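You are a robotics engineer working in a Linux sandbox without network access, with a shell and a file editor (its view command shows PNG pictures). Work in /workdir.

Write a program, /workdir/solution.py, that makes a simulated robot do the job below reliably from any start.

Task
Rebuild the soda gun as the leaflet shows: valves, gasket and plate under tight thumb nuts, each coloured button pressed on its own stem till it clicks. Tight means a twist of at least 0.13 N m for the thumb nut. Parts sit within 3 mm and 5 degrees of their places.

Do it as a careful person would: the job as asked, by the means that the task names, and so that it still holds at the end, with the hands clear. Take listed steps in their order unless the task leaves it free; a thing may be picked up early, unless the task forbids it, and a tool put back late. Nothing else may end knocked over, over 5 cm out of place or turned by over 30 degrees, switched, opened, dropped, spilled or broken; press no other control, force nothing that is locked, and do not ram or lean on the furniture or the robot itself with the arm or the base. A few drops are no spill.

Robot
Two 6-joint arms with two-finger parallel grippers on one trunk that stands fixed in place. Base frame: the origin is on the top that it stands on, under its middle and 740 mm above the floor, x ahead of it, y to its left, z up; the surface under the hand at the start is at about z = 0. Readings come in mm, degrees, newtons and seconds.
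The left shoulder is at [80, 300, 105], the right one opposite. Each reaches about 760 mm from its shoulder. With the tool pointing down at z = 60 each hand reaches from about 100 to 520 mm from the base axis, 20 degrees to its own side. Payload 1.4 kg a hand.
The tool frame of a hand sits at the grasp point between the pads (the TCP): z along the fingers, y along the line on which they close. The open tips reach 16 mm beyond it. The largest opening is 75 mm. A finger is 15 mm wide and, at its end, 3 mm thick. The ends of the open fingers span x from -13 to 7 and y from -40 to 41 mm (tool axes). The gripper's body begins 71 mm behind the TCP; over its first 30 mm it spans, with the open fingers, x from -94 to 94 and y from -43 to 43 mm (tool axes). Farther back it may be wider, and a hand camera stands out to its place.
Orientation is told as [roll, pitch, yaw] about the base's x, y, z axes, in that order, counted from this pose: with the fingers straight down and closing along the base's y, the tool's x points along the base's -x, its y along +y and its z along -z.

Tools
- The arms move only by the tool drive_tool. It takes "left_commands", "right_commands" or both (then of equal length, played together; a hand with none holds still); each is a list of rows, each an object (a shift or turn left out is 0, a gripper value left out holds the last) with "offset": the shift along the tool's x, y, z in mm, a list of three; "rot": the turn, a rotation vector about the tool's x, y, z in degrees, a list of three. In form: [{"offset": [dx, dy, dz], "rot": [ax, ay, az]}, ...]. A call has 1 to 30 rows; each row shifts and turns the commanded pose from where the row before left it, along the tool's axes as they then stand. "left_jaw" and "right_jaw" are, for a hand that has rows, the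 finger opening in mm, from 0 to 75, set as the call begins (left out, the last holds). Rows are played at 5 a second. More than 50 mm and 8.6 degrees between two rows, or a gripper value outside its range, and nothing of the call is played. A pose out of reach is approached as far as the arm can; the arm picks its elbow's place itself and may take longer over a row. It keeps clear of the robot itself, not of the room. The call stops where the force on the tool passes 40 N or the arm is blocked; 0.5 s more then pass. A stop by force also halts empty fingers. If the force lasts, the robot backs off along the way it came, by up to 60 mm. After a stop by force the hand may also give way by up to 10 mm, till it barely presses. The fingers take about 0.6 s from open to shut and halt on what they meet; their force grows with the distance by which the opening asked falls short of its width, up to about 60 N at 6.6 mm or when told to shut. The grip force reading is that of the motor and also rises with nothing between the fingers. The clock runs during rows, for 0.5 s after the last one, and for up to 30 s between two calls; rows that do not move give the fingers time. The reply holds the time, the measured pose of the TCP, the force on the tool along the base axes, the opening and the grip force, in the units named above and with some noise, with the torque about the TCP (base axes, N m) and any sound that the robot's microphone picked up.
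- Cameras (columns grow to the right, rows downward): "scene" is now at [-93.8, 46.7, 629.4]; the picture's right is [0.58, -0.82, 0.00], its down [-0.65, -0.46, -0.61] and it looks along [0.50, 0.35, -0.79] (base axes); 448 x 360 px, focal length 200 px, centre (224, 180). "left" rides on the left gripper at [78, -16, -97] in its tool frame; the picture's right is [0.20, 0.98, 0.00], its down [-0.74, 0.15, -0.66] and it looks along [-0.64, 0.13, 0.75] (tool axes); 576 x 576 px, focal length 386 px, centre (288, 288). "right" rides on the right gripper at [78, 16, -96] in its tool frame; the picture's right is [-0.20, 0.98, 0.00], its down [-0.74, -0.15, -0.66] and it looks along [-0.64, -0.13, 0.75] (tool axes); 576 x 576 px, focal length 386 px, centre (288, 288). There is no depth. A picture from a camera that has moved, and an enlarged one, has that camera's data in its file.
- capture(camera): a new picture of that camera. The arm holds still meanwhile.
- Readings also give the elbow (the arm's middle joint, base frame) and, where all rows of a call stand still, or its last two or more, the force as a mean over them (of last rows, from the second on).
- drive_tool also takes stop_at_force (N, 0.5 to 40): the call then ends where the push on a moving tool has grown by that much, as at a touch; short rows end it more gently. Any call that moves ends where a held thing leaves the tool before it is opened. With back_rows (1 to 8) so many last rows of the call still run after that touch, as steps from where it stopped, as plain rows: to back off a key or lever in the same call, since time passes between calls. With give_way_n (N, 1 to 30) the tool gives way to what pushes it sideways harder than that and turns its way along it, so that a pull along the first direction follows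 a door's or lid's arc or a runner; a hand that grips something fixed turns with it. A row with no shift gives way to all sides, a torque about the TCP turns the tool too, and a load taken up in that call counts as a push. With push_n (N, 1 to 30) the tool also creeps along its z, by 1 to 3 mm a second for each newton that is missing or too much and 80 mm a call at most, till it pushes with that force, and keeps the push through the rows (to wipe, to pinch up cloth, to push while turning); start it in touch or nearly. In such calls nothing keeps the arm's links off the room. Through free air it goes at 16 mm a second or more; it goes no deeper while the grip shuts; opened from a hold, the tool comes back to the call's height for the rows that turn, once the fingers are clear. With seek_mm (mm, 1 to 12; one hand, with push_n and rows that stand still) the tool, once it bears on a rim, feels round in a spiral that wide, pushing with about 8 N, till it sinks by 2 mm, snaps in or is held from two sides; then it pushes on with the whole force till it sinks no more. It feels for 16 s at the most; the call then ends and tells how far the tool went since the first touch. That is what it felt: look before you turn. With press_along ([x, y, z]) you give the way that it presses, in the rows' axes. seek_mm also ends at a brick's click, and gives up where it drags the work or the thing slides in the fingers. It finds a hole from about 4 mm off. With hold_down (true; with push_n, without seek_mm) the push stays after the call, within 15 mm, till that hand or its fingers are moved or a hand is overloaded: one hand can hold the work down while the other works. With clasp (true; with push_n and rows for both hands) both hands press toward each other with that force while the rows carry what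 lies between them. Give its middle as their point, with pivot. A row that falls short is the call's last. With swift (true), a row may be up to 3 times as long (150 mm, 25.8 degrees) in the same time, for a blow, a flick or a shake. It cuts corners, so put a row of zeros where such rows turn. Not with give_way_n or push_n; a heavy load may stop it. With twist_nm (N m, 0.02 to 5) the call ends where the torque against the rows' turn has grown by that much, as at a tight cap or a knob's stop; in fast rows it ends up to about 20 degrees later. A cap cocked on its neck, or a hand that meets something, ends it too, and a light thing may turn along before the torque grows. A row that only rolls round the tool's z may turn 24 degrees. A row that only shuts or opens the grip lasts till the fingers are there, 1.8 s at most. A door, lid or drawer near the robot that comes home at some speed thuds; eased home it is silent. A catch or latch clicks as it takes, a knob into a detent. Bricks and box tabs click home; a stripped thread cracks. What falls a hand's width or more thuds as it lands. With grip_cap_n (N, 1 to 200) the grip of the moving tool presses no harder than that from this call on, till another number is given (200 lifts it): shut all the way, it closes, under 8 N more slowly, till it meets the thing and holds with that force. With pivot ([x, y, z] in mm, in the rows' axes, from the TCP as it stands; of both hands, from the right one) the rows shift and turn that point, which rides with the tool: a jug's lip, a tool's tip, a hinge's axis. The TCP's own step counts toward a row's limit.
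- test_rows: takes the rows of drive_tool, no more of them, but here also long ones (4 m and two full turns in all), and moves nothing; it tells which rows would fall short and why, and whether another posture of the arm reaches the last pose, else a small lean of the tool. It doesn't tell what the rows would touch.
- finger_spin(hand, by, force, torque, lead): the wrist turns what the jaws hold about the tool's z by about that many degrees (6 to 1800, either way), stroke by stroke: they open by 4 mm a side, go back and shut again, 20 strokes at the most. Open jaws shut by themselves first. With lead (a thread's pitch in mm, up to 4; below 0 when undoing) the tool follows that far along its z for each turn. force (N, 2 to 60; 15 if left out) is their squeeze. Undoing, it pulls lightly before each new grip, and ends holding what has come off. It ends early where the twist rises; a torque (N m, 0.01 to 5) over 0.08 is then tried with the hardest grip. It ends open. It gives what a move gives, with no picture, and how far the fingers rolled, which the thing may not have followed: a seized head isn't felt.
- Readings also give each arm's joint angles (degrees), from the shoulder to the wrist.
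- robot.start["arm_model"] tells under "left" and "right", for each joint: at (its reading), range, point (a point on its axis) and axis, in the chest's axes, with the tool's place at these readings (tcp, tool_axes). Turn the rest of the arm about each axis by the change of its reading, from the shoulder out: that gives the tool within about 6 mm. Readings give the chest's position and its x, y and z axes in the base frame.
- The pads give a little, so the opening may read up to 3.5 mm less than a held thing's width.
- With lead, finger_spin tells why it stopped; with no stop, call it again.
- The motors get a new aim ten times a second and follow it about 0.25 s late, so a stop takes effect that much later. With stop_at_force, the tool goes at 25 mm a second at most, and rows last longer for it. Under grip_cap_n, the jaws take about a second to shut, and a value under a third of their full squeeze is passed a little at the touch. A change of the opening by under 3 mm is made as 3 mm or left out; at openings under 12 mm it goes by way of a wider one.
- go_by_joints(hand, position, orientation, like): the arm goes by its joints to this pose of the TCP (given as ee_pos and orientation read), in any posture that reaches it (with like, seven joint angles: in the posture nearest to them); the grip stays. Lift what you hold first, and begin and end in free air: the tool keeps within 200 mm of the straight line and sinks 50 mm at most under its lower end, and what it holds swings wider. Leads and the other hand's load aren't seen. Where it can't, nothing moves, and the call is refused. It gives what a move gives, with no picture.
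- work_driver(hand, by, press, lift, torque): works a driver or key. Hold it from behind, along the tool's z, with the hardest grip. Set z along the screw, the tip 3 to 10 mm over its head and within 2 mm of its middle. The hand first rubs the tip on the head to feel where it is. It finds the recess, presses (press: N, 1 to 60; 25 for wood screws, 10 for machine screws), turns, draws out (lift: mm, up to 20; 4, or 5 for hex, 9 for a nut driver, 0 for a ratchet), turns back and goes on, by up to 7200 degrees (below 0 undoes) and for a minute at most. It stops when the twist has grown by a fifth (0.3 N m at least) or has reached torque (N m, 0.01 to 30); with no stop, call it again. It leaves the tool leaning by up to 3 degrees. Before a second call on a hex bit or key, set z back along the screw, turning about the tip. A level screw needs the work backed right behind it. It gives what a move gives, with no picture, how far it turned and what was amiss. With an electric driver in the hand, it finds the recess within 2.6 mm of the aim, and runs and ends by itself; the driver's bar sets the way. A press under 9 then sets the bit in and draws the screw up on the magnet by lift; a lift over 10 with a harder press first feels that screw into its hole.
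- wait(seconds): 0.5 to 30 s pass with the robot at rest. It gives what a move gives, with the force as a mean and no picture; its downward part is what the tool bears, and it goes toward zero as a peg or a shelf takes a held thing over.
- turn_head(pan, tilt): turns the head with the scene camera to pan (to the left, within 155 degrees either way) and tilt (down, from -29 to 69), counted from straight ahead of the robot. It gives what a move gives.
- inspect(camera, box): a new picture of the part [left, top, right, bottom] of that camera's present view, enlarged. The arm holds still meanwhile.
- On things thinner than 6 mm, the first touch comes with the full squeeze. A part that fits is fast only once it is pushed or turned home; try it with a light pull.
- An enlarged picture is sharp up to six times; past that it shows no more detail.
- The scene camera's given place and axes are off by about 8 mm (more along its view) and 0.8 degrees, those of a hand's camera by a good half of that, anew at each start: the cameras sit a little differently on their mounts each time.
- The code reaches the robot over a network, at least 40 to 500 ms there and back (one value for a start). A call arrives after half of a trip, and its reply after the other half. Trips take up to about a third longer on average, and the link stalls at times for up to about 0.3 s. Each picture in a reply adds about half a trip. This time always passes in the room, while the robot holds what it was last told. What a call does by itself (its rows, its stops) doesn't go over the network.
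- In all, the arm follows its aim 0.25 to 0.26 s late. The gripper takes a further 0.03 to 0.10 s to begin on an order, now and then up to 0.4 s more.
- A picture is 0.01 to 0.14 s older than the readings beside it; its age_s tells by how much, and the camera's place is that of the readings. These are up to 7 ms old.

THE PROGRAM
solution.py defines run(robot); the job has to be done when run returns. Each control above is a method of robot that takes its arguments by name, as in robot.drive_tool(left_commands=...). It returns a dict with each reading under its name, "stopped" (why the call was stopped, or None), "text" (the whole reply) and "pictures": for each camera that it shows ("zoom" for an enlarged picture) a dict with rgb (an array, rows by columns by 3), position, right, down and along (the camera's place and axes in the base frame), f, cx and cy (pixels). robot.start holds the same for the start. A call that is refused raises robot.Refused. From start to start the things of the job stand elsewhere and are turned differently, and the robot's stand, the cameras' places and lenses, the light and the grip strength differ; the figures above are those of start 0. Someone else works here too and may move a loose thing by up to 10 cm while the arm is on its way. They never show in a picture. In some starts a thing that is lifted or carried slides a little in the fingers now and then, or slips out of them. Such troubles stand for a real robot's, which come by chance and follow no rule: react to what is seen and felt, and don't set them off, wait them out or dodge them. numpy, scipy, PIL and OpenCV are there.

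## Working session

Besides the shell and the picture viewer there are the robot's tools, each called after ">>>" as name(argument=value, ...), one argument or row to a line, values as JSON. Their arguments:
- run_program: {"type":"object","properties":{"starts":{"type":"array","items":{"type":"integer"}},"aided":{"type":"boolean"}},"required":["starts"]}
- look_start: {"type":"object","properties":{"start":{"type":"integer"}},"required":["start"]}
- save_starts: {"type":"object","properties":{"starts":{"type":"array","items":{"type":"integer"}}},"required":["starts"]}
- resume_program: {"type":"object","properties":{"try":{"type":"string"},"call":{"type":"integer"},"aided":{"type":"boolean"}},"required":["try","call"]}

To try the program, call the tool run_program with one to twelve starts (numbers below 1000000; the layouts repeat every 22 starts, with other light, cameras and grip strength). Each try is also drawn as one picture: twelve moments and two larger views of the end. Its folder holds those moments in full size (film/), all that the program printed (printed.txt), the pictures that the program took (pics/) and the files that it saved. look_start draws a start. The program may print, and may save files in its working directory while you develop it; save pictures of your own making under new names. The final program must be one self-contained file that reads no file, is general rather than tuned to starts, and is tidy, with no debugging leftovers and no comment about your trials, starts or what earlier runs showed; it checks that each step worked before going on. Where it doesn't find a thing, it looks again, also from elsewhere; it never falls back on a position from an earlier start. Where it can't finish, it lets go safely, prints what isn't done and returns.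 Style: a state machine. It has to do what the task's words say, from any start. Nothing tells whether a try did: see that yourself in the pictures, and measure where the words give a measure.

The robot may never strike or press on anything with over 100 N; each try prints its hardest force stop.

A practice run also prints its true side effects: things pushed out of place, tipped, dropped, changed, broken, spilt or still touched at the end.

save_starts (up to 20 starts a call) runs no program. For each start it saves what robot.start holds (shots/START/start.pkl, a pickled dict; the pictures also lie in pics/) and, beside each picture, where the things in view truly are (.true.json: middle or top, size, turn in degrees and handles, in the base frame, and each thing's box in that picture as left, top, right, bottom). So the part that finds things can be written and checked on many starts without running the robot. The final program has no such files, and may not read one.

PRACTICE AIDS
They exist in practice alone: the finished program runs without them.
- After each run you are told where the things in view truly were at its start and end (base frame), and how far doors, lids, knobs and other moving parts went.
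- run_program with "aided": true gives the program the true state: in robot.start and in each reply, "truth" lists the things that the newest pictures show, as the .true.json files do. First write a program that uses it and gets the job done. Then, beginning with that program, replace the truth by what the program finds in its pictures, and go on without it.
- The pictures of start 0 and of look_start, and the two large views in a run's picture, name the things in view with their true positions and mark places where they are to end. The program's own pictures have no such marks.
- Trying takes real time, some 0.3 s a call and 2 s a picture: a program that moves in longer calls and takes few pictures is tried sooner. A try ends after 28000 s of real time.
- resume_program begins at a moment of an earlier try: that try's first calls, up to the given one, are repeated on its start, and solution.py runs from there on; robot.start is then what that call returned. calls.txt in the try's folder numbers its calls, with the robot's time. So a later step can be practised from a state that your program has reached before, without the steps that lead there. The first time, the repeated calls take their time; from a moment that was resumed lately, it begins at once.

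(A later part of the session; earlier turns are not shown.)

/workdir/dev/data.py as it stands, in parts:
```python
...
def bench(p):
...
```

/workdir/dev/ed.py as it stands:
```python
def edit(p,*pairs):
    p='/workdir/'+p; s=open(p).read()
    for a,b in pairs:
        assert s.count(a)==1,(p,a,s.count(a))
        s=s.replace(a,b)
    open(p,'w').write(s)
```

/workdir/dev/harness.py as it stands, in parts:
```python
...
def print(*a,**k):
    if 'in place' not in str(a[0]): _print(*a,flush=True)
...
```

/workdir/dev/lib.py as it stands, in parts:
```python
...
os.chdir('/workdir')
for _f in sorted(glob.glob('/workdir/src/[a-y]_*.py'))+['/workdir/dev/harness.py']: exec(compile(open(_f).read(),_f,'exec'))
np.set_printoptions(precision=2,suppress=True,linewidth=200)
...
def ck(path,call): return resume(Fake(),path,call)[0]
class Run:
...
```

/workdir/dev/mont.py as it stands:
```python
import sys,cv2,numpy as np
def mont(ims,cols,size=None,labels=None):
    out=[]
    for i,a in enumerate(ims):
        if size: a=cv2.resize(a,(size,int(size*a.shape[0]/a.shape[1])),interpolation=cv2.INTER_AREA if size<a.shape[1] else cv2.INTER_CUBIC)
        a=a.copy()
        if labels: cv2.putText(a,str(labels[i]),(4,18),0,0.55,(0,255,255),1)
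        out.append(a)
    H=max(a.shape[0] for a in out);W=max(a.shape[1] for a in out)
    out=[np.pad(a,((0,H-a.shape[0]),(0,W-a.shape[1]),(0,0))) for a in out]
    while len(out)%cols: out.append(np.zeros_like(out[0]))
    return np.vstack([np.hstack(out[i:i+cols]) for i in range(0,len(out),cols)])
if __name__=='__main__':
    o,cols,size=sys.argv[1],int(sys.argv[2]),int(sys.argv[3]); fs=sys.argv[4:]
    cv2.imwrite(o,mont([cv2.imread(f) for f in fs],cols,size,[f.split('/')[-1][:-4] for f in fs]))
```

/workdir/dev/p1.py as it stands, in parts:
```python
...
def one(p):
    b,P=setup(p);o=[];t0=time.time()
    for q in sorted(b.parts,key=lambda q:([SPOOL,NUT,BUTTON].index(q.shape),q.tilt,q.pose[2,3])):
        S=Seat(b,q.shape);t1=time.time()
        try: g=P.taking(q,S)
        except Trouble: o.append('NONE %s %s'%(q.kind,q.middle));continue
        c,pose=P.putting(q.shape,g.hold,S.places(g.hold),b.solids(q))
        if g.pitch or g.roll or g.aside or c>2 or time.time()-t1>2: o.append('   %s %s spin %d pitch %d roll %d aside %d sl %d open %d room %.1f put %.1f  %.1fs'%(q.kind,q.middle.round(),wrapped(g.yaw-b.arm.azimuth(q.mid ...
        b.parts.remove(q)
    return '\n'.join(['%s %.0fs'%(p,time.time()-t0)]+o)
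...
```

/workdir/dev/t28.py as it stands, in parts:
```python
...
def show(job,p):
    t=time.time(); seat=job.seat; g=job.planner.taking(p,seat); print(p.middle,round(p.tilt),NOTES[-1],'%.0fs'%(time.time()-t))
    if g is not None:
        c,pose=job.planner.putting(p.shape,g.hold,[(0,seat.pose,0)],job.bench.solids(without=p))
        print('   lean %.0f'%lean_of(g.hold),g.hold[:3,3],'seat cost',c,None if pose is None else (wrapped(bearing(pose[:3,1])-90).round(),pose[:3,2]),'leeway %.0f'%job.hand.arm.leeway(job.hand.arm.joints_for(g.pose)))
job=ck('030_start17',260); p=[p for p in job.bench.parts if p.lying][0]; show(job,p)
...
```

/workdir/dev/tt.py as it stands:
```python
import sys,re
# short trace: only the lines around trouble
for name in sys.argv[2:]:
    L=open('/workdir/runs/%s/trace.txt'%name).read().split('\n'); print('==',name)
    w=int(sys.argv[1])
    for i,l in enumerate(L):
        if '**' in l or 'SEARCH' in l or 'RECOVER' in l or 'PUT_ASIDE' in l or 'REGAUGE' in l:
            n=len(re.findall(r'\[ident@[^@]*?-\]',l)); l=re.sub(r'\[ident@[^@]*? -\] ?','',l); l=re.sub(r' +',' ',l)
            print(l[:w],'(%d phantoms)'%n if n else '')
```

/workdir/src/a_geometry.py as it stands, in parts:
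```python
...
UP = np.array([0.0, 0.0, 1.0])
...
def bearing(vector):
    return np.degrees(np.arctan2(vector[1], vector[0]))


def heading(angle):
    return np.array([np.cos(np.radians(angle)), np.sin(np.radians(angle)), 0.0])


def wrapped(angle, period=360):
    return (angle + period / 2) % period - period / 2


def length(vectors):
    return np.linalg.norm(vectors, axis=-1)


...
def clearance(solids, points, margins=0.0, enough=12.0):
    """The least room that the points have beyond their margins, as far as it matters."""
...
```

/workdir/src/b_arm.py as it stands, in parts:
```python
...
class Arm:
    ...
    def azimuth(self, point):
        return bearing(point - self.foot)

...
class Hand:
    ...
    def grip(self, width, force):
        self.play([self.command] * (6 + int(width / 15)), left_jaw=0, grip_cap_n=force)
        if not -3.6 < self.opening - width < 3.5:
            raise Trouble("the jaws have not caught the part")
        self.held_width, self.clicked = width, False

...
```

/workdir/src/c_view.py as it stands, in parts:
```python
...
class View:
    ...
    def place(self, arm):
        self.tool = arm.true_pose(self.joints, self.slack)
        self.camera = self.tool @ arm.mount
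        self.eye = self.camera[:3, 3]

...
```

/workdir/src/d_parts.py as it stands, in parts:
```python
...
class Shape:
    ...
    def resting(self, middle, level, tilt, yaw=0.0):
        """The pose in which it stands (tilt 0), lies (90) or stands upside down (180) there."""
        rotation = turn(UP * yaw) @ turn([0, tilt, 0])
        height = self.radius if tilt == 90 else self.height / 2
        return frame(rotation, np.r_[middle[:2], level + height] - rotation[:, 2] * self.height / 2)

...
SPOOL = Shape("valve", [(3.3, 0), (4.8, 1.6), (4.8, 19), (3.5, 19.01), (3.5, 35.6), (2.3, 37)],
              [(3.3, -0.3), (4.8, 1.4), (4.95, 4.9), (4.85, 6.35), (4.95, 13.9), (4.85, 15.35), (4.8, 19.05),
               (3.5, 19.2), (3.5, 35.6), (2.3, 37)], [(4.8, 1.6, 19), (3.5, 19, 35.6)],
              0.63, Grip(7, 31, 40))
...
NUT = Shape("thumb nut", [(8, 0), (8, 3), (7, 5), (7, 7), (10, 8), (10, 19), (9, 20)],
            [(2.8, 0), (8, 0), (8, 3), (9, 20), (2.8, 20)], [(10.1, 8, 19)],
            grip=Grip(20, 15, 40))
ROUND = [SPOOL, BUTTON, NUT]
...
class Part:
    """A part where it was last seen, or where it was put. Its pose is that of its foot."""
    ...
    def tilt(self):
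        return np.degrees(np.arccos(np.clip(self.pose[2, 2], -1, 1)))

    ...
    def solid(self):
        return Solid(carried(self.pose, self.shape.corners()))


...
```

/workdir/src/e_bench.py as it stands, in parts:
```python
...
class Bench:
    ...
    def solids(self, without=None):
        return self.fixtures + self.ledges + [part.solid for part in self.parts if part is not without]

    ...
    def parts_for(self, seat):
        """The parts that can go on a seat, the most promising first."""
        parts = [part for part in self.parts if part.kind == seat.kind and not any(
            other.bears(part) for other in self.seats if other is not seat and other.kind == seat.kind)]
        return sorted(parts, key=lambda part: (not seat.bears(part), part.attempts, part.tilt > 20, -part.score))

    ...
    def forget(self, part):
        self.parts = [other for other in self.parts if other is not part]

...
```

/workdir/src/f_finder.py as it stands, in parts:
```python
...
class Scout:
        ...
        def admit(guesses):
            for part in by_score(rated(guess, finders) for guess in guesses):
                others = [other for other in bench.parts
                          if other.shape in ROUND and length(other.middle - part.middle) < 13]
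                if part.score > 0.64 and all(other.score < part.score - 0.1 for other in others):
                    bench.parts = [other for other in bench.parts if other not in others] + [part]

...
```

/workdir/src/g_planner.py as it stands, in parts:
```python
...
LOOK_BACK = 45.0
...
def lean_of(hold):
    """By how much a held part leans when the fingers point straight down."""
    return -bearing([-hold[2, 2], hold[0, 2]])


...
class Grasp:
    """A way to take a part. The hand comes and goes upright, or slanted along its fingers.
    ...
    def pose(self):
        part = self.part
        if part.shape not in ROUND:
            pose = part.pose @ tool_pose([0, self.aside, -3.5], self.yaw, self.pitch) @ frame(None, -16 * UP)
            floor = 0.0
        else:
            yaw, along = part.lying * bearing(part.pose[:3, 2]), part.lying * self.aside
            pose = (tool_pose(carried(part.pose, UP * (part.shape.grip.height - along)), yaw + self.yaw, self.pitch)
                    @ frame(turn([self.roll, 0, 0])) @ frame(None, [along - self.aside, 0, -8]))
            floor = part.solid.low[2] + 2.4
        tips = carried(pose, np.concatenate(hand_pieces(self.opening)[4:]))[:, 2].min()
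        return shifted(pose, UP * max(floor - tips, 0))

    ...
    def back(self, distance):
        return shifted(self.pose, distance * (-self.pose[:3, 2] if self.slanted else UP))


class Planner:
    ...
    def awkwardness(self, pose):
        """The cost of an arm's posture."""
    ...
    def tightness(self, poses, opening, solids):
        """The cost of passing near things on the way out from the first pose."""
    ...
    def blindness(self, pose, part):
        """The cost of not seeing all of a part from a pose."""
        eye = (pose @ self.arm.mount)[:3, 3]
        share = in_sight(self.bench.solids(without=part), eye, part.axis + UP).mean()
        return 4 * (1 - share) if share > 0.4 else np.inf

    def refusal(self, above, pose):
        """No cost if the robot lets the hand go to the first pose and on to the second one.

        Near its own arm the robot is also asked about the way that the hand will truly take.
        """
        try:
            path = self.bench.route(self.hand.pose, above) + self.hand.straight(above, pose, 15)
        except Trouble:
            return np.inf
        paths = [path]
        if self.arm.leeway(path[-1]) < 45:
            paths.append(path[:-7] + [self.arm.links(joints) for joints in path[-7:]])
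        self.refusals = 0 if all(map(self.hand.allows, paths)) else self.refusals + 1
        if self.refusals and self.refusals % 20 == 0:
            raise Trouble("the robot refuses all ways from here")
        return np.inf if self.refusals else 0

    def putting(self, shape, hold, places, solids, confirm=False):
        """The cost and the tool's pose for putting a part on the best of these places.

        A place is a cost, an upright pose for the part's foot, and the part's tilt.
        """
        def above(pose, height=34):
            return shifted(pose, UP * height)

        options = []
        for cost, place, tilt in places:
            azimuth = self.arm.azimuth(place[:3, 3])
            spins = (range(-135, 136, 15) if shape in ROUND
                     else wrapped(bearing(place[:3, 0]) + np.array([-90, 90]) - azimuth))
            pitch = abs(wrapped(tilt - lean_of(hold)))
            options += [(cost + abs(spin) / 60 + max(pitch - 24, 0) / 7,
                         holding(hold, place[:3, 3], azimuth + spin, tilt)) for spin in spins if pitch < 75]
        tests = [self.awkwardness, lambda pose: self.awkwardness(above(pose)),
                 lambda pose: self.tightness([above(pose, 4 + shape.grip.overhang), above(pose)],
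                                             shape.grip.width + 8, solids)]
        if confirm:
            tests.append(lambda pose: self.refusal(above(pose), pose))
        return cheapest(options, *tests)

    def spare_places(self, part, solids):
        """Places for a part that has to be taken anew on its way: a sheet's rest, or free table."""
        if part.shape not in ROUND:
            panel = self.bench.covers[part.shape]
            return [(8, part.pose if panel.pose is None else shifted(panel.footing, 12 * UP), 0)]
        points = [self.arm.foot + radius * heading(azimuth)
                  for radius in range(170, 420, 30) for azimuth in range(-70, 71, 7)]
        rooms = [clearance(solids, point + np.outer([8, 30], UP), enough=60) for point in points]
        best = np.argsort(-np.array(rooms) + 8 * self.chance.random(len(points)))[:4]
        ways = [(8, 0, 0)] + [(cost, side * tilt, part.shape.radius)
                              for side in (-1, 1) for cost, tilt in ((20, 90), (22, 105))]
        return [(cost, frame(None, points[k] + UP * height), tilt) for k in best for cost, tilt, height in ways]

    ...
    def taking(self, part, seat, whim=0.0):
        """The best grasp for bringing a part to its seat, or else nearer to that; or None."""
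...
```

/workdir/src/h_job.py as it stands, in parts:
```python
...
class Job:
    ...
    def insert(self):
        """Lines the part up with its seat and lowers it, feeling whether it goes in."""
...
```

```bash
cd /workdir; cat > dev/t33.py <<'E'
import sys; sys.path.insert(0,'/workdir/dev')
from lib import *
np.set_printoptions(precision=1)
for run,c in (('032_start39',344),('032_start39',370),('032_start31',533),('032_start31',554),('032_start31',578)):
    job=ck(run,c); pl=job.planner
    p=job.bench.parts_for(job.seat)[0]; a=pl.arm.azimuth(p.middle)
    print(run,c,p.middle,'r %.0f az %.0f'%(length((p.middle-pl.arm.foot)[:2]),a),'points %.0f'%wrapped(bearing(p.pose[:3,2])-a))
    others=job.bench.solids(without=p); places=[(0,job.seat.pose,0)]+pl.spare_places(p,others)
    for yaw in (0,180):
        for pitch in (-44,-36,-28,0,28,36,44):
            g=Grasp(p,yaw,pitch,0,0,False,p.shape.grip.width+12)
            aw=pl.awkwardness(g.pose); aw2=pl.awkwardness(g.back(45))
            if aw<np.inf:
                print('  ',yaw,pitch,'aw %.1f %.1f'%(aw,aw2),'lean %.0f'%lean_of(g.hold),'blind %.1f'%pl.blindness(g.back(45),p),'tight %.1f'%pl.tightness([g.back(d) for d in (0,15,30,45)],g.opening,others+[p.solid]),'put %.1f'%pl.putting(p.shape,g.hold,places,others)[0])
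            else: print('  ',yaw,pitch,'unreachable')
E
OMP_NUM_THREADS=1 python3 dev/t33.py
```

```text
032_start39 344 [237.6 656.5   4.8] r 398 az 64 points -0
   0 -44 aw 0.0 0.0 lean 134 blind 0.0 tight inf put 22.9
   0 -36 aw 0.0 0.0 lean 126 blind 0.0 tight 2.2 put 21.7
   0 -28 aw 0.0 0.0 lean 118 blind 0.0 tight 2.2 put 20.6
   0 0 aw 0.0 0.0 lean 90 blind 0.0 tight 2.2 put 20.0
   0 28 unreachable
   0 36 unreachable
   0 44 unreachable
   180 -44 unreachable
   180 -36 unreachable
   180 -28 unreachable
   180 0 unreachable
   180 28 unreachable
   180 36 unreachable
   180 44 unreachable
032_start39 370 [185.3 643.5   4.8] r 366 az 70 points 0
   0 -44 aw 0.0 0.0 lean 134 blind 0.0 tight 2.1 put 22.9
   0 -36 aw 0.0 0.0 lean 126 blind 0.0 tight 2.1 put 21.7
   0 -28 aw 0.0 0.0 lean 118 blind 0.0 tight 2.1 put 20.6
   0 0 aw 0.0 0.0 lean 90 blind 0.0 tight 2.1 put 20.0
   0 28 unreachable
   0 36 unreachable
   0 44 unreachable
   180 -44 unreachable
   180 -36 unreachable
   180 -28 unreachable
   180 0 unreachable
   180 28 unreachable
   180 36 unreachable
   180 44 unreachable
032_start31 533 [142.8 470.6  10. ] r 190 az 64 points 179
   0 -44 unreachable
   0 -36 unreachable
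   0 -28 unreachable
   0 0 unreachable
   0 28 unreachable
   0 36 unreachable
   0 44 unreachable
   180 -44 unreachable
   180 -36 unreachable
   180 -28 unreachable
   180 0 aw 0.0 0.0 lean -90 blind 0.0 tight 0.4 put 20.0
   180 28 aw 0.0 0.0 lean -118 blind 0.0 tight 2.6 put 20.6
   180 36 aw 0.0 0.0 lean -126 blind 0.0 tight 2.7 put 22.0
   180 44 aw 0.0 inf lean -134 blind 0.0 tight inf put 22.7
032_start31 554 [124.5 122.1  10. ] r 189 az -70 points 180
   0 -44 unreachable
   0 -36 unreachable
   0 -28 unreachable
   0 0 unreachable
   0 28 unreachable
   0 36 unreachable
   0 44 unreachable
   180 -44 unreachable
   180 -36 unreachable
   180 -28 unreachable
   180 0 aw 0.0 0.0 lean -90 blind 0.0 tight 0.5 put 20.0
   180 28 aw 0.0 0.0 lean -118 blind 0.0 tight 2.7 put 20.8
   180 36 aw 0.0 0.0 lean -126 blind 0.0 tight 2.7 put 22.7
   180 44 aw 0.0 inf lean -134 blind 0.0 tight inf put 23.2
032_start31 578 [187.7 550.3  10. ] r 281 az 63 points -180
   0 -44 unreachable
   0 -36 unreachable
   0 -28 unreachable
   0 0 unreachable
   0 28 unreachable
   0 36 unreachable
   0 44 unreachable
   180 -44 aw 0.0 0.0 lean -46 blind 0.0 tight 5.6 put 4.6
   180 -36 aw 0.0 0.0 lean -54 blind 0.0 tight 2.7 put 6.0
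   180 -28 aw 0.0 0.0 lean -62 blind 0.0 tight 2.7 put 7.2
   180 0 aw 0.0 0.0 lean -90 blind 0.0 tight 0.5 put 20.0
   180 28 aw 0.0 inf lean -118 blind 0.0 tight 2.7 put 20.6
   180 36 unreachable
   180 44 unreachable
```

```bash
cd /workdir; cat > dev/t34.py <<'E'
import sys; sys.path.insert(0,'/workdir/dev')
from lib import *
job=ck('032_start39',344); pl=job.planner
print('dir',*['%5d'%d for d in range(-180,180,15)])
for r in range(170,420,30):
    row=[]
    for d in range(-180,180,15):
        a=30; p=Part(SPOOL,SPOOL.resting(pl.arm.foot+r*heading(a),0,90,a+d))
        c=min(sum(pl.awkwardness(Grasp(p,y,pt,0,0,False,19).back(k)) for k in (0,45)) for y,pt in ((0,40),(180,-40)))
        row.append(c)
    print(r,*['%5.1f'%c for c in row])
for run in ('032_start39','032_start31','032_start32','032_start22','032_start26','032_start30','032_start33','032_start36'):
    R=Run(run); c=[k for k in R.cks if k>240][0]; job=ck(run,c); S=job.bench.solids()
    pts=[job.hand.arm.foot+r*heading(a) for r in range(170,340,30) for a in range(-70,71,7)]
    rooms=np.array([clearance(S,p+np.outer([8,30],UP),enough=60) for p in pts]); o=np.argsort(-rooms)[:8]
    print(run,[(tuple(pts[k][:2].round().astype(int).tolist()),round(rooms[k])) for k in o])
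E
OMP_NUM_THREADS=1 python3 dev/t34.py
```

```text
dir  -180  -165  -150  -135  -120  -105   -90   -75   -60   -45   -30   -15     0    15    30    45    60    75    90   105   120   135   150   165
170   inf   inf   3.8   0.0   0.0   0.0   0.0   0.0   0.0   0.0   0.0   0.0   0.0   0.0   0.0   0.0   0.0   0.0   0.0   0.0   0.0   0.0   inf   inf
200   inf   inf   0.0   0.0   0.0   0.0   0.0   0.0   0.0   0.0   0.0   inf   inf   inf   0.0   0.0   0.0   0.0   0.0   0.0   0.0   0.0   1.6   inf
230   8.9   3.2   0.0   0.0   0.0   0.0   0.0   0.0   0.0   0.0   inf   inf   inf   inf   inf   0.0   0.0   0.0   0.0   0.0   0.0   0.0   0.0   3.4
260   0.0   0.0   0.0   0.0   0.0   0.0   0.0   0.0   0.0   inf   inf   inf   inf   inf   inf   inf   0.0   0.0   0.0   0.0   0.0   0.0   0.0   0.0
290   0.0   0.0   0.0   0.0   0.0   0.0   0.0   0.0   inf   inf   inf   inf   inf   inf   inf   inf   0.0   0.0   0.0   0.0   0.0   0.0   0.0   0.0
320   0.0   0.0   0.0   0.0   0.0   0.0   0.0   0.0   inf   inf   inf   inf   inf   inf   inf   inf   inf   0.0   0.0   0.0   0.0   0.0   0.0   0.0
350   0.0   0.0   0.0   0.0   0.0   0.0   0.0   0.0   inf   inf   inf   inf   inf   inf   inf   inf   inf   0.0   0.0   0.0   0.0   0.0   0.0   0.0
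380   0.0   0.0   0.0   0.0   0.0   0.0   0.0   inf   inf   inf   inf   inf   inf   inf   inf   inf   inf   inf   0.0   0.0   0.0   0.0   0.0   0.0
410   0.0   0.0   0.0   0.0   0.0   0.0   0.0   inf   inf   inf   inf   inf   inf   inf   inf   inf   inf   inf   0.0   0.0   0.0   0.0   0.0   0.0
032_start39 [((199, 397), 60), ((210, 380), 60), ((169, 601), 60), ((149, 544), 58), ((159, 572), 56), ((139, 516), 54), ((219, 361), 52), ((224, 415), 48)]
032_start31 [((225, 259), 60), ((151, 122), 60), ((128, 112), 60), ((171, 428), 60), ((254, 252), 60), ((128, 488), 60), ((172, 466), 60), ((211, 474), 60)]
032_start32 [((230, 300), 60), ((229, 321), 60), ((139, 516), 60), ((211, 474), 60), ((151, 478), 60), ((128, 488), 60), ((172, 466), 60), ((191, 451), 60)]
032_start22 [((199, 398), 60), ((186, 414), 60), ((172, 428), 60), ((129, 488), 60), ((224, 415), 60), ((209, 434), 60), ((139, 516), 60), ((211, 474), 60)]
032_start26 [((191, 149), 60), ((128, 112), 60), ((172, 134), 60), ((151, 122), 60), ((151, 478), 60), ((128, 488), 60), ((139, 84), 60), ((172, 466), 60)]
032_start30 [((199, 203), 60), ((219, 361), 60), ((129, 112), 60), ((172, 134), 60), ((191, 149), 60), ((209, 166), 60), ((139, 516), 60), ((149, 56), 60)]
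032_start33 [((225, 341), 60), ((199, 398), 60), ((219, 361), 60), ((210, 380), 60), ((230, 300), 60), ((229, 321), 60), ((229, 279), 60), ((186, 414), 60)]
032_start36 [((229, 321), 60), ((128, 488), 60), ((139, 516), 60), ((164, 505), 60), ((149, 56), 60), ((258, 324), 60), ((151, 478), 60), ((205, 585), 60)]
```

View /workdir/start0/pics/000_scene.png

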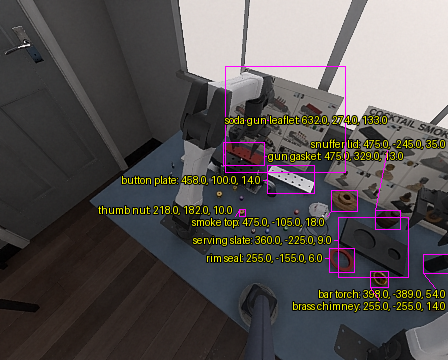

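```bash
cd /workdir; cat dev/l.py; python3 dev/l.py 032_start39 '313,314,315,316,317' 420; python3 dev/tt.py 3000 032_start31 | sed -n '6,20p' | cut -c1-2500 | tail -3
```

```text
import pickle,sys
import numpy as np
D=pickle.load(open('/workdir/runs/'+sys.argv[1]+'/data.pkl','rb'));K=set(eval(sys.argv[2]))
for n,name,k,r in D['log']:
    if n in K:
        x=[l for l in r['text'].split('\n') if not l.startswith(('left_','right_','time','chest','head','left joints allow','stops so far'))]
        print(n,name,k,r.get('time'),r.get('left_ee_pos'),'J',r.get('left_joint angles'),'F',r.get('left_ft_force'),r.get('left_wrist_torque'),r.get('left_opening'),' | '.join(x)[:int(sys.argv[3]) if len(sys.argv)>3 else 300])
313 drive_tool {'left_commands': 2} 504.4 [364.7, 231.2, 18.6] J [7.1, 17.8, 0.0, 108.7, 48.4, 79.9, 2.5] F [-1.2, 0.8, -0.2] [-0.02, 0.01, -0.02] 19.0 
314 drive_tool {'left_commands': 2} 505.6 [365.9, 230.0, 20.2] J [7.2, 17.8, 0.0, 108.2, 48.6, 79.9, 2.5] F [2.5, -0.1, -0.2] [0.01, -0.02, -0.02] 19.0 
315 drive_tool {'left_commands': 6, 'left_jaw': 0, 'grip_cap_n': 40} 507.0 [367.6, 230.7, 25.2] J [7.1, 17.0, 0.0, 108.0, 48.9, 80.0, 2.6] F [1.5, 0.2, 1.3] [-0.03, 0.02, -0.04] 0.6 stopped in row 2 (left hand): the held thing left the tool; the commanded pose is now the measured one
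316 drive_tool {'left_commands': 3} 508.2 [367.5, 231.2, 25.7] J [7.0, 17.0, 0.0, 107.9, 49.1, 79.9, 2.6] F [-0.6, -0.3, 0.0] [-0.02, -0.01, 0.06] 0.6 
317 drive_tool {'left_commands': 3, 'left_jaw': 15} 509.6 [367.4, 231.4, 25.8] J [6.9, 17.0, 0.0, 107.9, 49.1, 79.9, 2.5] F [-0.6, -0.1, 0.7] [-0.02, 0.01, 0.02] 14.6 
 RECOVER:593 CARRY:594 GAUGE:596 [gauge@597 1.08 [-0.5 0. 0.1] lean -43.4->-44.2] INSERT:597 [rim@598 0.00 [0. 0. 0.]] ** the thumb nut has not gone in 
 RECOVER:605 [down [0.5 2.3 9.9] od 16 F[-1.0, -4.8, 6.2]] CARRY:607 GAUGE:609 [gauge@610 1.09 [-0.2 0. 0.2] lean -44.2->-44.2] INSERT:610 [rim@611 0.00 [0. 0. 0.]] ** the thumb nut has not gone in 
 RECOVER:619 [down [0.6 2. 9.7] od 15 F[-0.4, -5.6, 6.0]] CARRY:621 GAUGE:623 [gauge@624 1.08 [-0.2 0. 0.2] lean -44.2->-44.2] REGAUGE:624 [gauge@628 0.95 [0.3 0. 0.5] lean -44.2->-43.5] CARRY:628 GAUGE:631 [gauge@632 1.10 [ 0.1 -0.2 1.2] lean -43.5->-42.0] INSERT:632 [rim@633 0.00 [0. 0. 0.]] [down [-0.4 -0. 2.1] od 13 F[0.0, -2.5, 6.2]] CHECK:642 [seated@643 1.00 [-0.1 -0.9 1.1] t0.3] REGRIP:643 TIGHTEN:645 [!717 stopped in row 23 (left hand): the torque grew by the amount asked; the commanded pose is now the measured one] CHECK:725 [seated@726 0.91 [ 0.2 -0. -5.1] t0.3] 
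```

```bash
cd /workdir; cat dev/tr.py; OMP_NUM_THREADS=1 python3 dev/tr.py 032_start39 '313,314,315,326,327,328,329' ; cat dev/v.py; cat dev/tt.py
```

```text
import sys; sys.path.insert(0,'/workdir/dev')
from lib import *
D=pickle.load(open('/workdir/runs/'+sys.argv[1]+'/data.pkl','rb'));K=set(eval(sys.argv[2]))
np.set_printoptions(precision=1)
class R: start=D['start']
h=Hand(R); h.arm.set_errors(D['values'])
for n,name,k,r in D['log']:
    if 'left_ee_pos' in r:
        if n+3<min(K): continue
        if n>max(K): break
        h.update(read_pose(r))
    if n in K:
        x=[l for l in r['text'].split('\n') if not l.startswith(('left_','right_','time','chest','head','left joints allow','stops so far'))]
        if 'left_ee_pos' in r: print(n,k.get('left_commands'),{a:b for a,b in k.items() if a!='left_commands'} or '',h.pose[:3,3],'J',h.joints,'F',r['left_ft_force'],'o',r['left_opening'],' | '.join(x)[:int(sys.argv[3]) if len(sys.argv)>3 else 200])
        else: print(n,name,' | '.join(x)[:int(sys.argv[3]) if len(sys.argv)>3 else 200] if name=='test_rows' else '')
313 2  [365.2 233.3  17.9] J [  7.   17.9 108.6  48.5  79.9   2.5] F [-1.2, 0.8, -0.2] o 19.0 
314 2  [366.9 232.7  19.7] J [  7.2  17.8 108.3  48.5  79.9   2.5] F [2.5, -0.1, -0.2] o 19.0 
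315 6 {'left_jaw': 0, 'grip_cap_n': 40} [368.4 232.7  24.6] J [  7.1  17.1 108.   48.9  80.    2.6] F [1.5, 0.2, 1.3] o 0.6 stopped in row 2 (left hand): the held thing left the tool; the commanded pose is now the measured one
326 4  [366.9 233.8  21.4] J [  6.8  17.4 108.3  48.6  80.1   3.1] F [-0.8, -1.2, 0.4] o 18.6 
327 2  [365.1 234.1  18.8] J [  6.8  17.3 109.1  48.1  80.1   3.1] F [0.0, -0.2, 0.2] o 18.6 
328 2  [367.7 233.8  18.3] J [  6.8  18.2 108.1  48.6  80.    2.7] F [0.6, -0.2, 0.5] o 18.6 
329 2  [366.  233.9  17.5] J [  6.9  18.2 108.3  48.7  80.    2.8] F [-2.1, 0.6, -0.2] o 18.6 
import sys; sys.path.insert(0,'/workdir/dev')
from lib import *
# v.py size cols RUN:call,call ...
size,cols=int(sys.argv[1]),int(sys.argv[2]); ims=[];labs=[]
for a in sys.argv[3:]:
    name,calls=a.split(':'); R=Run(name)
    for c in calls.split(','):
        v=R.view(int(c.rstrip('n'))); it=[] if c.endswith('n') else sorted(v.items,key=lambda i:-i[2])[:1]
        ims.append(draw(v,it,size)); labs.append('%s %s'%(c,' '.join('%s %.2f'%(i[0],i[2]) for i in it)))
        tcp=v.tool[:3,3]
        print(name,c,'tcp',tcp.round(),[(t['name'],t['centre'],t['tilt']) for t in v.truth if length(np.array(t['centre'])-tcp)<32 and t['name'] not in('soda gun',)])
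cv2.imwrite('/workdir/out/a.png',mont(ims,cols,None,labs))
import sys,re
# short trace: only the lines around trouble
for name in sys.argv[2:]:
    L=open('/workdir/runs/%s/trace.txt'%name).read().split('\n'); print('==',name)
    w=int(sys.argv[1])
    for i,l in enumerate(L):
        if '**' in l or 'SEARCH' in l or 'RECOVER' in l or 'PUT_ASIDE' in l or 'REGAUGE' in l:
            n=len(re.findall(r'\[ident@[^@]*?-\]',l)); l=re.sub(r'\[ident@[^@]*? -\] ?','',l); l=re.sub(r' +',' ',l)
            print(l[:w],'(%d phantoms)'%n if n else '')
```

```bash
cd /workdir; cat src/c_view.py; cat dev/ed.py
```

```text
# ---------------------------------------------------------------------------------- pictures

class View:
    """A picture of the hand camera, with the place that it was truly taken from."""

    def __init__(self, picture, arm, joints, slack, opening):
        self.rgb = np.asarray(picture["rgb"], np.uint8)
        self.focal = picture["f"]
        self.centre = np.array([picture["cx"], picture["cy"]]) - 0.5
        self.joints, self.slack, self.opening = joints, slack, opening
        self.place(arm)

    def place(self, arm):
        self.tool = arm.true_pose(self.joints, self.slack)
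        self.camera = self.tool @ arm.mount
        self.eye = self.camera[:3, 3]

    @cached_property
    def rims(self):
        return hole_rims(self)

    def pixels(self, points):
        seen = (np.asarray(points, float) - self.eye) @ self.camera[:3, :3]
        return seen[..., :2] / np.maximum(seen[..., 2:], 1) * self.focal + self.centre

    def sights(self, pixels):
        """The directions, in the camera's axes, in which these pixels look."""
        flat = (np.asarray(pixels, float) - self.centre) / self.focal
        return np.concatenate([flat, np.ones_like(flat[..., :1])], axis=-1)

    def on_level(self, pixels, height):
        rays = self.sights(pixels) @ self.camera[:3, :3].T
        return self.eye + rays * (height - self.eye[2]) / np.minimum(rays[..., 2:], -1e-3)

    def depth_shift(self, point, expected, weights=(1, 1, 1)):
        """The shift along the line of sight, of which a picture tells little, that brings a point
        nearest to where it was expected."""
        sight = unit(point - self.eye)
        return sight * ((sight * weights) @ (expected - point)) / ((sight * weights) @ sight)

    def scale(self, point):
        """Pixels per mm at that point."""
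        return self.focal / np.maximum((point - self.eye) @ self.camera[:3, 2], 1)

    def inside(self, pixels, margin=2):
        size = np.array(self.rgb.shape[1::-1])
        return np.all((pixels >= margin) & (pixels <= size - 1 - margin), axis=-1)


def sample(image, pixels):
    """The picture's values at these places between its pixels."""
    pixels = np.asarray(pixels, np.float32)
    flat = pixels.reshape(-1, 2)
    padded = np.pad(flat, ((0, -len(flat) % 1024), (0, 0))).reshape(-1, 1024, 2)
    values = cv2.remap(np.asarray(image, np.float32), padded, None, cv2.INTER_LINEAR,
                       borderMode=cv2.BORDER_REPLICATE)
    return values.reshape(-1, *image.shape[2:])[:len(flat)].reshape(
        pixels.shape[:-1] + image.shape[2:])


def peak_places(profiles, steps):
    """Where each row has its peak, between the steps."""
    k = np.clip(profiles.argmax(axis=1), 1, len(steps) - 2)
    before, at, after = (profiles[np.arange(len(k)), k + d] for d in (-1, 0, 1))
    between = np.clip(0.5 * (before - after) / np.minimum(before - 2 * at + after, -1e-9), -1, 1)
    return steps[k] + between * (steps[1] - steps[0])


def ellipse_of(points):
    """The best ellipse's middle, half axes and directions, and how far the points stray from it."""
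    middle, size, angle = cv2.fitEllipse(points.astype(np.float32))
    half, axes = np.maximum(np.array(size) / 2, 0.1), turn(UP * angle)[:2, :2]
    stray = (length((points - middle) @ axes / half) - 1).std() * half.min()
    return np.array(middle), half, axes, stray


def circle_of(points):
    """The middle and radius of the best circle through points of one level."""
    flat = points[:, :2] - points[0, :2]
    fit = np.linalg.lstsq(np.c_[2 * flat, np.ones(len(flat))], (flat ** 2).sum(1), rcond=None)[0]
    return points[0] + [fit[0], fit[1], 0], length(flat - fit[:2]).mean()


def hole_rims(view, widest=45):
    """The rims of all round, dark holes, as pixels."""
    red = view.rgb[..., 0].astype(np.float32)
    smooth = cv2.GaussianBlur(red, (0, 0), 0.8)
    around = cv2.morphologyEx(smooth, cv2.MORPH_CLOSE, np.ones((widest, widest), np.uint8))
    ring = np.array([heading(angle)[:2] for angle in np.arange(32) * 360 / 32])
    steps = np.arange(-2.5, 3.6, 0.25)
    rims = []
    for share in (0.3, 0.55, 0.75):
        dark = cv2.morphologyEx((smooth < share * around).astype(np.uint8), cv2.MORPH_OPEN,
                                np.ones((2, 2), np.uint8))
        for outline in cv2.findContours(dark, cv2.RETR_LIST, cv2.CHAIN_APPROX_NONE)[0]:
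            points = outline[:, 0].astype(float)
            if not (14 < len(points) < 4.5 * widest and view.inside(points).all()):
                continue
            middle, half, axes, stray = ellipse_of(points)
            if not (stray < 0.5 + half.min() / 100 and half.min() > 2
                    and half.max() < 2.6 * half.min()):
                continue
            points, normals = middle + (ring * half) @ axes.T, unit((ring / half) @ axes.T)
            profiles = sample(red, points[:, None] + normals[:, None] * steps[:, None])
            slopes = ndimage.gaussian_filter1d(profiles, 2, axis=1, order=1, mode="nearest")
            points = points + normals * peak_places(slopes, steps)[:, None]
            middle, half, _, stray = ellipse_of(points)
            if stray < 0.3 + half.min() / 100 and all(length(middle - rim.mean(0)) > 4 for rim in rims):
                rims.append(points)
    return rims


def hole_grid(across, along):
    return np.array([[x * across, y * along, 0] for x in (0.5, -0.5) for y in (1.5, 0.5, -0.5, -1.5)])


BORES = hole_grid(30, 28)
STUDS = np.array([[0, 76, 0], [0, -76, 0]], float)


@dataclass(eq=False)
class Panel:
    """A thing that is known by two rows of four holes in its top. Its own y runs along the rows."""
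    name: str
    holes: np.ndarray
    radius: float
    top: float
    steadiness: float
    pose: np.ndarray = None

    @property
    def footing(self):
        """Its pose, taken down to the table."""
        return shifted(self.pose, -UP * self.top)

    def circles(self, view):
        """The middles and radii of those rims in a picture that can be holes of this thing."""
        circles = []
        for rim in view.rims:
            points = view.on_level(rim, self.top)
            middle, radius = circle_of(points)
            red, green, _ = np.median(sample(view.rgb, view.pixels(1.6 * points - 0.6 * middle)), axis=0)
            if 0.55 < radius / self.radius < 1.4 and (red > 1.6 * green) == (self.name == "gasket"):
                circles.append([*middle, radius])
        return np.reshape(circles, (-1, 4))

    def discover(self, views, least=8, scale_error=0.17):
        """Pairs of a hole and where it is seen, if the pictures show enough of the pattern."""
        circles = np.concatenate([self.circles(view) for view in views])
        middles, radii = circles[:, :3], circles[:, 3]
        along, across = length(self.holes[1] - self.holes[2]), length(self.holes[2] - self.holes[6])
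        gaps, best = length(middles[:, None] - middles), []
        for a, b in np.argwhere(np.abs(np.log(gaps / along + 1e-9)) < scale_error):
            scale = gaps[a, b] / along
            for c in np.flatnonzero(np.abs(gaps[a] / across / scale - 1) < scale_error):
                ahead, aside = middles[b] - middles[a], middles[c] - middles[a]
                if np.cross(unit(ahead), unit(aside))[2] < 0.96:
                    continue
                grid = [middles[a] + i * ahead + j * aside for j in (0, 1) for i in (2, 1, 0, -1)]
                misses = length(np.array(grid)[:, None] - middles)[::1 if ahead[1] > 0 else -1]
                found = [(hole, miss.argmin()) for hole, miss in zip(self.holes, misses) if miss.min() < 3]
                size = np.median([radii[k] for _, k in found]) / self.radius / scale
                if len(found) > max(len(best), least - 1) and abs(np.log(size)) < 0.15:
                    best = [(hole, middles[k]) for hole, k in found]
        return best

    def recognise(self, view, within=3.0):
        """Pairs of a hole and where it is seen, for the holes that are about where they were."""
        middles = self.circles(view)[:, :3]
        gaps = length(middles[:, None] - carried(self.pose, self.holes))
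        return [(self.holes[gap.argmin()], middle)
                for middle, gap in zip(middles, gaps) if gap.min() < within]

    def sighting(self, view, pairs):
        holes, middles = (np.array(points) for points in zip(*pairs))
        return view, self, holes, view.sights(view.pixels(middles))


def pose_from(pairs):
    """The flat pose that brings the first points of the pairs onto the second ones."""
    own, seen = (np.array(points) for points in zip(*pairs))
    a, b = own - own.mean(0), seen - seen.mean(0)
    rotation = turn(UP * bearing([np.sum(a * b), np.cross(a, b)[:, 2].sum()]))
    return frame(rotation, seen.mean(0) - rotation @ own.mean(0))


def tint(rgb):
    """A colour without its brightness: the logarithms of red and of green over blue."""
    return np.log((rgb[..., :2] + 3.0) / (rgb[..., 2:] + 3.0))


def bluer(colour, other):
    return np.all(tint(colour)[..., 0] < tint(other)[..., 0] - 0.11)


def fingertip(view, side):
    """The pixel of a fingertip that stands out against the bare table, or None."""
    rgb = cv2.GaussianBlur(view.rgb.astype(np.float32), (0, 0), 1.0)
    expected = carried(view.tool, fingertip_place(side, view.opening))
    ahead = unit(view.pixels(expected + view.tool[:3, 2]) - view.pixels(expected))
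    level = cv2.threshold(rgb[..., 2].astype(np.uint8), 0, 1, cv2.THRESH_OTSU)[0]
    labels, _ = ndimage.label(rgb[..., 2] < level)
    if not labels[-1].any():
        return None
    finger = labels == np.bincount(labels[-1][labels[-1] > 0]).argmax()
    points = np.argwhere(finger)[:, ::-1].astype(float)
    depth = ((points @ ahead).max() - points @ ahead) / view.scale(expected)
    tip = points[depth < 0.4].mean(0)
    width = np.ptp(points[depth < 3] @ [ahead[1], -ahead[0]]) / view.scale(expected)
    beyond = tip + 2 * view.scale(expected) * (ahead @ [turn(UP * a)[:2, :2] for a in (-80, 0, 80)])
    on_table = bluer(sample(rgb, beyond), np.median(rgb[finger], axis=0))
    return tip if on_table and 2.5 < width < 7 and view.inside(tip, 20) else None


def fingertip_place(side, opening):
    return np.array([4.55, side * (opening / 2 + 1.8) - 0.25, 15.9])


def calibrate(arm, sightings, tips):
    """Fits the arm's errors and the panels' poses to the holes and fingertips that were seen.

    A sighting is (view, panel, holes, sights); a tip is (place on the hand, sight).
    """
    views, panels = (list(dict.fromkeys(sighting[k] for sighting in sightings)) for k in (0, 1))

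    def apply(values):
        arm.set_errors(values[:len(arm.expected)])
        for panel, flat in zip(panels, values[len(arm.expected):].reshape(-1, 3)):
            panel.pose = flat_frame(*flat, panel.top)

    def misses(values):
        apply(values)
        result = []
        for view in views:
            view.place(arm)
        for view, panel, holes, sights in sightings:
            seen = carried(inverse(view.camera) @ panel.pose, holes)
            miss = seen[:, :2] - sights[:, :2] * seen[:, 2:]
            result += [(miss - miss.mean(0)).ravel() / panel.steadiness, miss.mean(0) / 0.25]
        for place, sight in tips:
            seen = carried(inverse(arm.mount), place)
            result.append((seen[:2] - sight[:2] * seen[2]) / 0.1)
        result = np.concatenate(result)
        return np.r_[result / (1 + (result / 3) ** 2) ** 0.25, (arm.values - arm.expected) / arm.spread]

    start = np.r_[arm.values, np.ravel([[*p.pose[:2, 3], bearing(p.pose[:3, 0])] for p in panels])]
    misses(least_squares(misses, start, x_scale="jac", max_nfev=25, ftol=1e-4).x)


def edit(p,*pairs):
    p='/workdir/'+p; s=open(p).read()
    for a,b in pairs:
        assert s.count(a)==1,(p,a,s.count(a))
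        s=s.replace(a,b)
    open(p,'w').write(s)
```

```bash
cd /workdir/dev; cat > /tmp/e1.py <<'E'
from ed import edit
edit('src/g_planner.py',
("""        A place is a cost, an upright pose for the part's foot, and the part's tilt.
""","""        A place is a cost, an upright pose for the part's foot, and the part's tilt. A part is laid
        down across the arm's reach, for only then can the hand come at a slant to stand it up.
"""),
("""            spins = (range(-135, 136, 15) if shape in ROUND
                     else wrapped(bearing(place[:3, 0]) + np.array([-90, 90]) - azimuth))
""","""            if shape not in ROUND:
                spins = wrapped(bearing(place[:3, 0]) + np.array([-90, 90]) - azimuth)
            else:
                spins = (-105, -90, -75, 75, 90, 105) if tilt else range(-135, 136, 15)
"""),
("range(170, 420, 30)","range(170, 321, 30)"),
("floor = part.solid.low[2] + 2.4","floor = part.solid.low[2] + 1.8"))
E
PYTHONPATH=. python3 /tmp/e1.py; cd ..; cat > dev/t35.py <<'E'
import sys; sys.path.insert(0,'/workdir/dev')
from lib import *
np.set_printoptions(precision=1)
for run,c in (('032_start39',302),('032_start39',344),('032_start31',512),('032_start31',533),('032_start32',[k for k in Run('032_start32').cks if k>=325][0])):
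    job=ck(run,c); pl=job.planner; seat=job.seat
    p=job.bench.parts_for(seat)[0]; job.bench.forget(p); print(run,c)
    for k in range(4):
        job.bench.admit(p); t=time.time(); g=pl.taking(p,seat); job.bench.forget(p)
        print('  ',p.middle,round(p.tilt),NOTES[-1],'%.0fs'%(time.time()-t),end=' ')
        if g is None: break
        S=job.bench.solids(); cost,pose=pl.putting(p.shape,g.hold,[(0,seat.pose,0)],S)
        print('lean %.0f seat cost %.1f'%(lean_of(g.hold),cost))
        if pose is not None: break
        cost,pose=pl.putting(p.shape,g.hold,pl.spare_places(p,S),S)
        q=Part(p.shape,pose@g.hold); tilt=90 if q.lying else 0
        p=Part(p.shape,p.shape.resting(q.middle,0,tilt,bearing(q.pose[:3,2])))
E
OMP_NUM_THREADS=1 python3 dev/t35.py
```

```text
032_start39 302
   [371.6 230.8   4.8] 90 grasp y13 p0 r12 a19 o19 9s
lean 90 seat cost inf
   [192.9 414.8   4.8] 90 grasp y69 p20 r0 a0 o19 15s
lean 70 seat cost 6.6
032_start39 344
   [237.6 656.5   4.8] 90 grasp y-0 p0 r0 a0 o19 10s
lean 90 seat cost inf
   [167.4 542.6   4.8] 90 grasp y-71 p20 r0 a0 o19 21s
lean 70 seat cost 6.6
032_start31 512
   [244.5  91.2  10. ] 180 grasp y0 p-40 r0 a0 o32 50s
lean -140 seat cost inf
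   [171.5 101.5  10. ] 90 grasp y103 p16 r0 a0 o32 24s
lean 74 seat cost 7.1
032_start31 533
   [142.8 470.6  10. ] 90 grasp y-1 p0 r0 a0 o32 12s
lean -90 seat cost inf
   [167.3  33.2  10. ] 90 grasp y103 p16 r0 a0 o32 25s
lean 74 seat cost 7.1
032_start32 325
   [114.9 401.1   4.8] 90 grasp y-20 p32 r0 a0 o19 6s
lean 58 seat cost 4.9
```

```bash
cd /workdir; cat > dev/t36.py <<'E'
import sys; sys.path.insert(0,'/workdir/dev')
from lib import *
np.set_printoptions(precision=1)
for run,c,shape,xy in (('032_start39',302,SPOOL,(192.9,414.8)),('032_start31',533,NUT,(171.5,101.5))):
    job=ck(run,c); pl=job.planner; seat=job.seat
    job.bench.forget(job.bench.parts_for(seat)[0]); a=pl.arm.azimuth(np.r_[xy,0])
    for d in (75,105):
      p=Part(shape,shape.resting(np.r_[xy,0],0,90,a+d)); others=job.bench.solids()
      for yaw in (0,180):
        for pitch in np.array((16,24,28,32,36,40,44))*(1 if yaw==0 else -1):
            g=Grasp(p,yaw,pitch,0,0,False,p.shape.grip.width+12)
            aw=pl.awkwardness(g.pose); aw2=pl.awkwardness(g.back(45))
            if aw<np.inf:
                cost,pose=pl.putting(p.shape,g.hold,[(0,seat.pose,0)],others)
                print('  ',d,yaw,pitch,'aw %.1f %.1f'%(aw,aw2),'lean %.0f'%lean_of(g.hold),'blind %.1f'%pl.blindness(g.back(45),p),'tight %.1f'%pl.tightness([g.back(d) for d in (0,15,30,45)],g.opening,others+[p.solid]),'put %.1f'%cost,None if pose is None else wrapped(bearing(pose[:3,1])-90-pl.arm.azimuth(pose[:3,3])).round())
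E
OMP_NUM_THREADS=1 python3 dev/t36.py
```

```text
   75 0 16 aw 0.0 0.0 lean 74 blind 0.0 tight 3.4 put inf None
   75 0 24 aw 0.0 0.0 lean 66 blind 0.0 tight 4.8 put 6.2 -16.0
   75 0 28 aw 0.0 0.0 lean 62 blind 0.0 tight inf put 5.7 -16.0
   75 0 32 aw 0.0 0.0 lean 58 blind 0.0 tight inf put 5.1 -16.0
   75 0 36 aw 0.0 0.0 lean 54 blind 0.0 tight inf put 4.5 -16.0
   75 0 40 aw 0.0 0.0 lean 50 blind 0.0 tight inf put 4.0 -16.0
   75 0 44 aw 0.0 0.0 lean 46 blind 0.0 tight inf put 3.4 17.0
   105 0 16 aw 0.0 0.0 lean 74 blind 0.0 tight 3.4 put inf None
   105 0 24 aw 0.0 0.0 lean 66 blind 0.0 tight inf put 6.2 -16.0
   105 0 28 aw 0.0 0.0 lean 62 blind 0.0 tight inf put 5.7 -16.0
   105 0 32 aw 0.0 0.0 lean 58 blind 0.0 tight inf put 5.1 -16.0
   105 0 36 aw 0.0 0.0 lean 54 blind 0.0 tight inf put 4.5 -16.0
   105 0 40 aw 0.0 0.0 lean 50 blind 0.0 tight inf put 4.0 -16.0
   105 0 44 aw 0.0 0.0 lean 46 blind 0.0 tight inf put 3.4 17.0
   105 180 -16 aw 0.0 0.0 lean -74 blind 0.0 tight 3.4 put inf None
   105 180 -24 aw 0.0 0.0 lean -66 blind 0.0 tight 3.4 put inf None
   105 180 -28 aw 0.0 0.0 lean -62 blind 0.0 tight 3.4 put 12.1 -133.0
   105 180 -32 aw 0.0 0.0 lean -58 blind 0.0 tight 3.4 put 9.8 -133.0
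   105 180 -36 aw 0.0 0.0 lean -54 blind 0.0 tight 3.4 put 6.5 -133.0
   75 0 16 aw 0.0 0.0 lean 74 blind 0.0 tight 2.7 put 7.1 0.0
   75 0 24 aw 0.0 0.0 lean 66 blind 0.0 tight 3.4 put 6.0 0.0
   75 0 28 aw 0.0 0.0 lean 62 blind 0.0 tight 3.6 put 5.4 0.0
   75 0 32 aw 0.0 0.0 lean 58 blind 0.0 tight 3.8 put 4.9 0.0
   75 0 36 aw 0.0 0.0 lean 54 blind 0.0 tight 3.9 put 4.3 0.0
   75 0 40 aw 0.0 0.0 lean 50 blind 0.0 tight inf put 3.7 0.0
   75 0 44 aw 0.0 0.0 lean 46 blind 0.0 tight inf put 3.1 0.0
   75 180 -16 aw 0.0 0.0 lean -74 blind 0.0 tight 3.0 put 13.8 -119.0
   75 180 -24 aw 0.0 0.0 lean -66 blind 0.0 tight 3.8 put 8.0 -119.0
   105 0 16 aw 0.0 0.0 lean 74 blind 0.0 tight 2.7 put 7.1 0.0
   105 0 24 aw 0.0 0.0 lean 66 blind 0.0 tight 3.4 put 6.0 0.0
   105 0 28 aw 0.0 0.0 lean 62 blind 0.0 tight 3.6 put 5.4 0.0
   105 0 32 aw 0.0 0.0 lean 58 blind 0.0 tight 4.0 put 4.9 0.0
   105 0 36 aw 0.0 0.0 lean 54 blind 0.0 tight inf put 4.3 0.0
   105 0 40 aw 0.0 0.0 lean 50 blind 0.0 tight inf put 3.7 0.0
   105 0 44 aw 0.0 0.0 lean 46 blind 0.0 tight inf put 3.1 0.0
   105 180 -16 aw 0.0 0.0 lean -74 blind 0.0 tight 3.0 put 13.8 -119.0
   105 180 -24 aw 0.0 0.0 lean -66 blind 0.0 tight 3.8 put 8.0 -119.0
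   105 180 -28 aw 0.0 0.0 lean -62 blind 0.0 tight 3.9 put 7.2 -104.0
   105 180 -32 aw 0.0 0.0 lean -58 blind 0.0 tight 3.9 put 6.6 -104.0
   105 180 -36 aw 0.0 0.0 lean -54 blind 0.0 tight 3.9 put 6.0 -104.0
   105 180 -40 aw 0.0 0.0 lean -50 blind 0.0 tight 3.9 put 5.5 -104.0
   105 180 -44 aw 0.0 0.0 lean -46 blind 0.0 tight 3.9 put 4.6 -89.0
```

```bash
cd /workdir/dev; cat > /tmp/e2.py <<'E'
from ed import edit
edit('src/g_planner.py',
("""        A place is a cost, an upright pose for the part's foot, and the part's tilt. A part is laid
        down across the arm's reach, for only then can the hand come at a slant to stand it up.
""","""        A place is a cost, an upright pose for the part's foot, and the part's tilt.
"""),
("""            if shape not in ROUND:
                spins = wrapped(bearing(place[:3, 0]) + np.array([-90, 90]) - azimuth)
            else:
                spins = (-105, -90, -75, 75, 90, 105) if tilt else range(-135, 136, 15)
""","""            spins = (range(-135, 136, 15) if shape in ROUND
                     else wrapped(bearing(place[:3, 0]) + np.array([-90, 90]) - azimuth))
"""),
("max(pitch - 24, 0) / 7,","max(pitch - 24, 0) / 7 + max(pitch - 58, 0) / 4,"),
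("""        tests = [self.awkwardness, lambda pose: self.awkwardness(above(pose)),
""","""        tests = [self.awkwardness, lambda pose: self.awkwardness(above(pose)),
                 lambda pose: self.rising(Part(shape, pose @ hold), solids),
"""),
("""    def refusal(self, above, pose):
""","""    def rising(self, part, solids):
        \"\"\"The cost of taking a part that is laid down there at such a slant that it can be stood up.\"\"\"
        if not part.lying:
            return 0
        part = Part(part.shape, part.shape.resting(part.middle, 0, 90, bearing(part.pose[:3, 2])))
        grasps = [Grasp(part, yaw, pitch, 0, 0, False, part.shape.grip.width + 12)
                  for yaw, pitch in ((0, 36), (180, -40))]
        return min(12, *(self.awkwardness(grasp.pose) + self.awkwardness(grasp.back(LOOK_BACK))
                         + self.tightness([grasp.back(1), grasp.back(15)], grasp.opening, solids)
                         for grasp in grasps))

    def refusal(self, above, pose):
"""))
E
PYTHONPATH=. python3 /tmp/e2.py; cd ..; OMP_NUM_THREADS=1 python3 dev/t35.py; grep -ho "lean -\?[4-7][0-9]\.[0-9]->[^]]*\] INSERT:[0-9]* \[rim@[^]]*\]\] \S* \S* \S* \S*" runs/0[23]*/trace.txt | cut -c1-120 | tail -30
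```

```text
032_start39 302
   [371.6 230.8   4.8] 90 grasp y13 p0 r12 a19 o19 24s
lean 90 seat cost inf
   [137.  558.4   4.8] 90 grasp y57 p32 r0 a0 o19 135s
lean 58 seat cost 5.1
032_start39 344
   [237.6 656.5   4.8] 90 grasp y-0 p0 r0 a0 o19 190s
lean 90 seat cost inf
   [137.  558.4   4.8] 90 grasp y57 p32 r0 a0 o19 142s
lean 58 seat cost 5.1
032_start31 512
Still running in the background as job /tmp/bash_jobs.1000/eb77eb71e3a4 (pid 8665).
```

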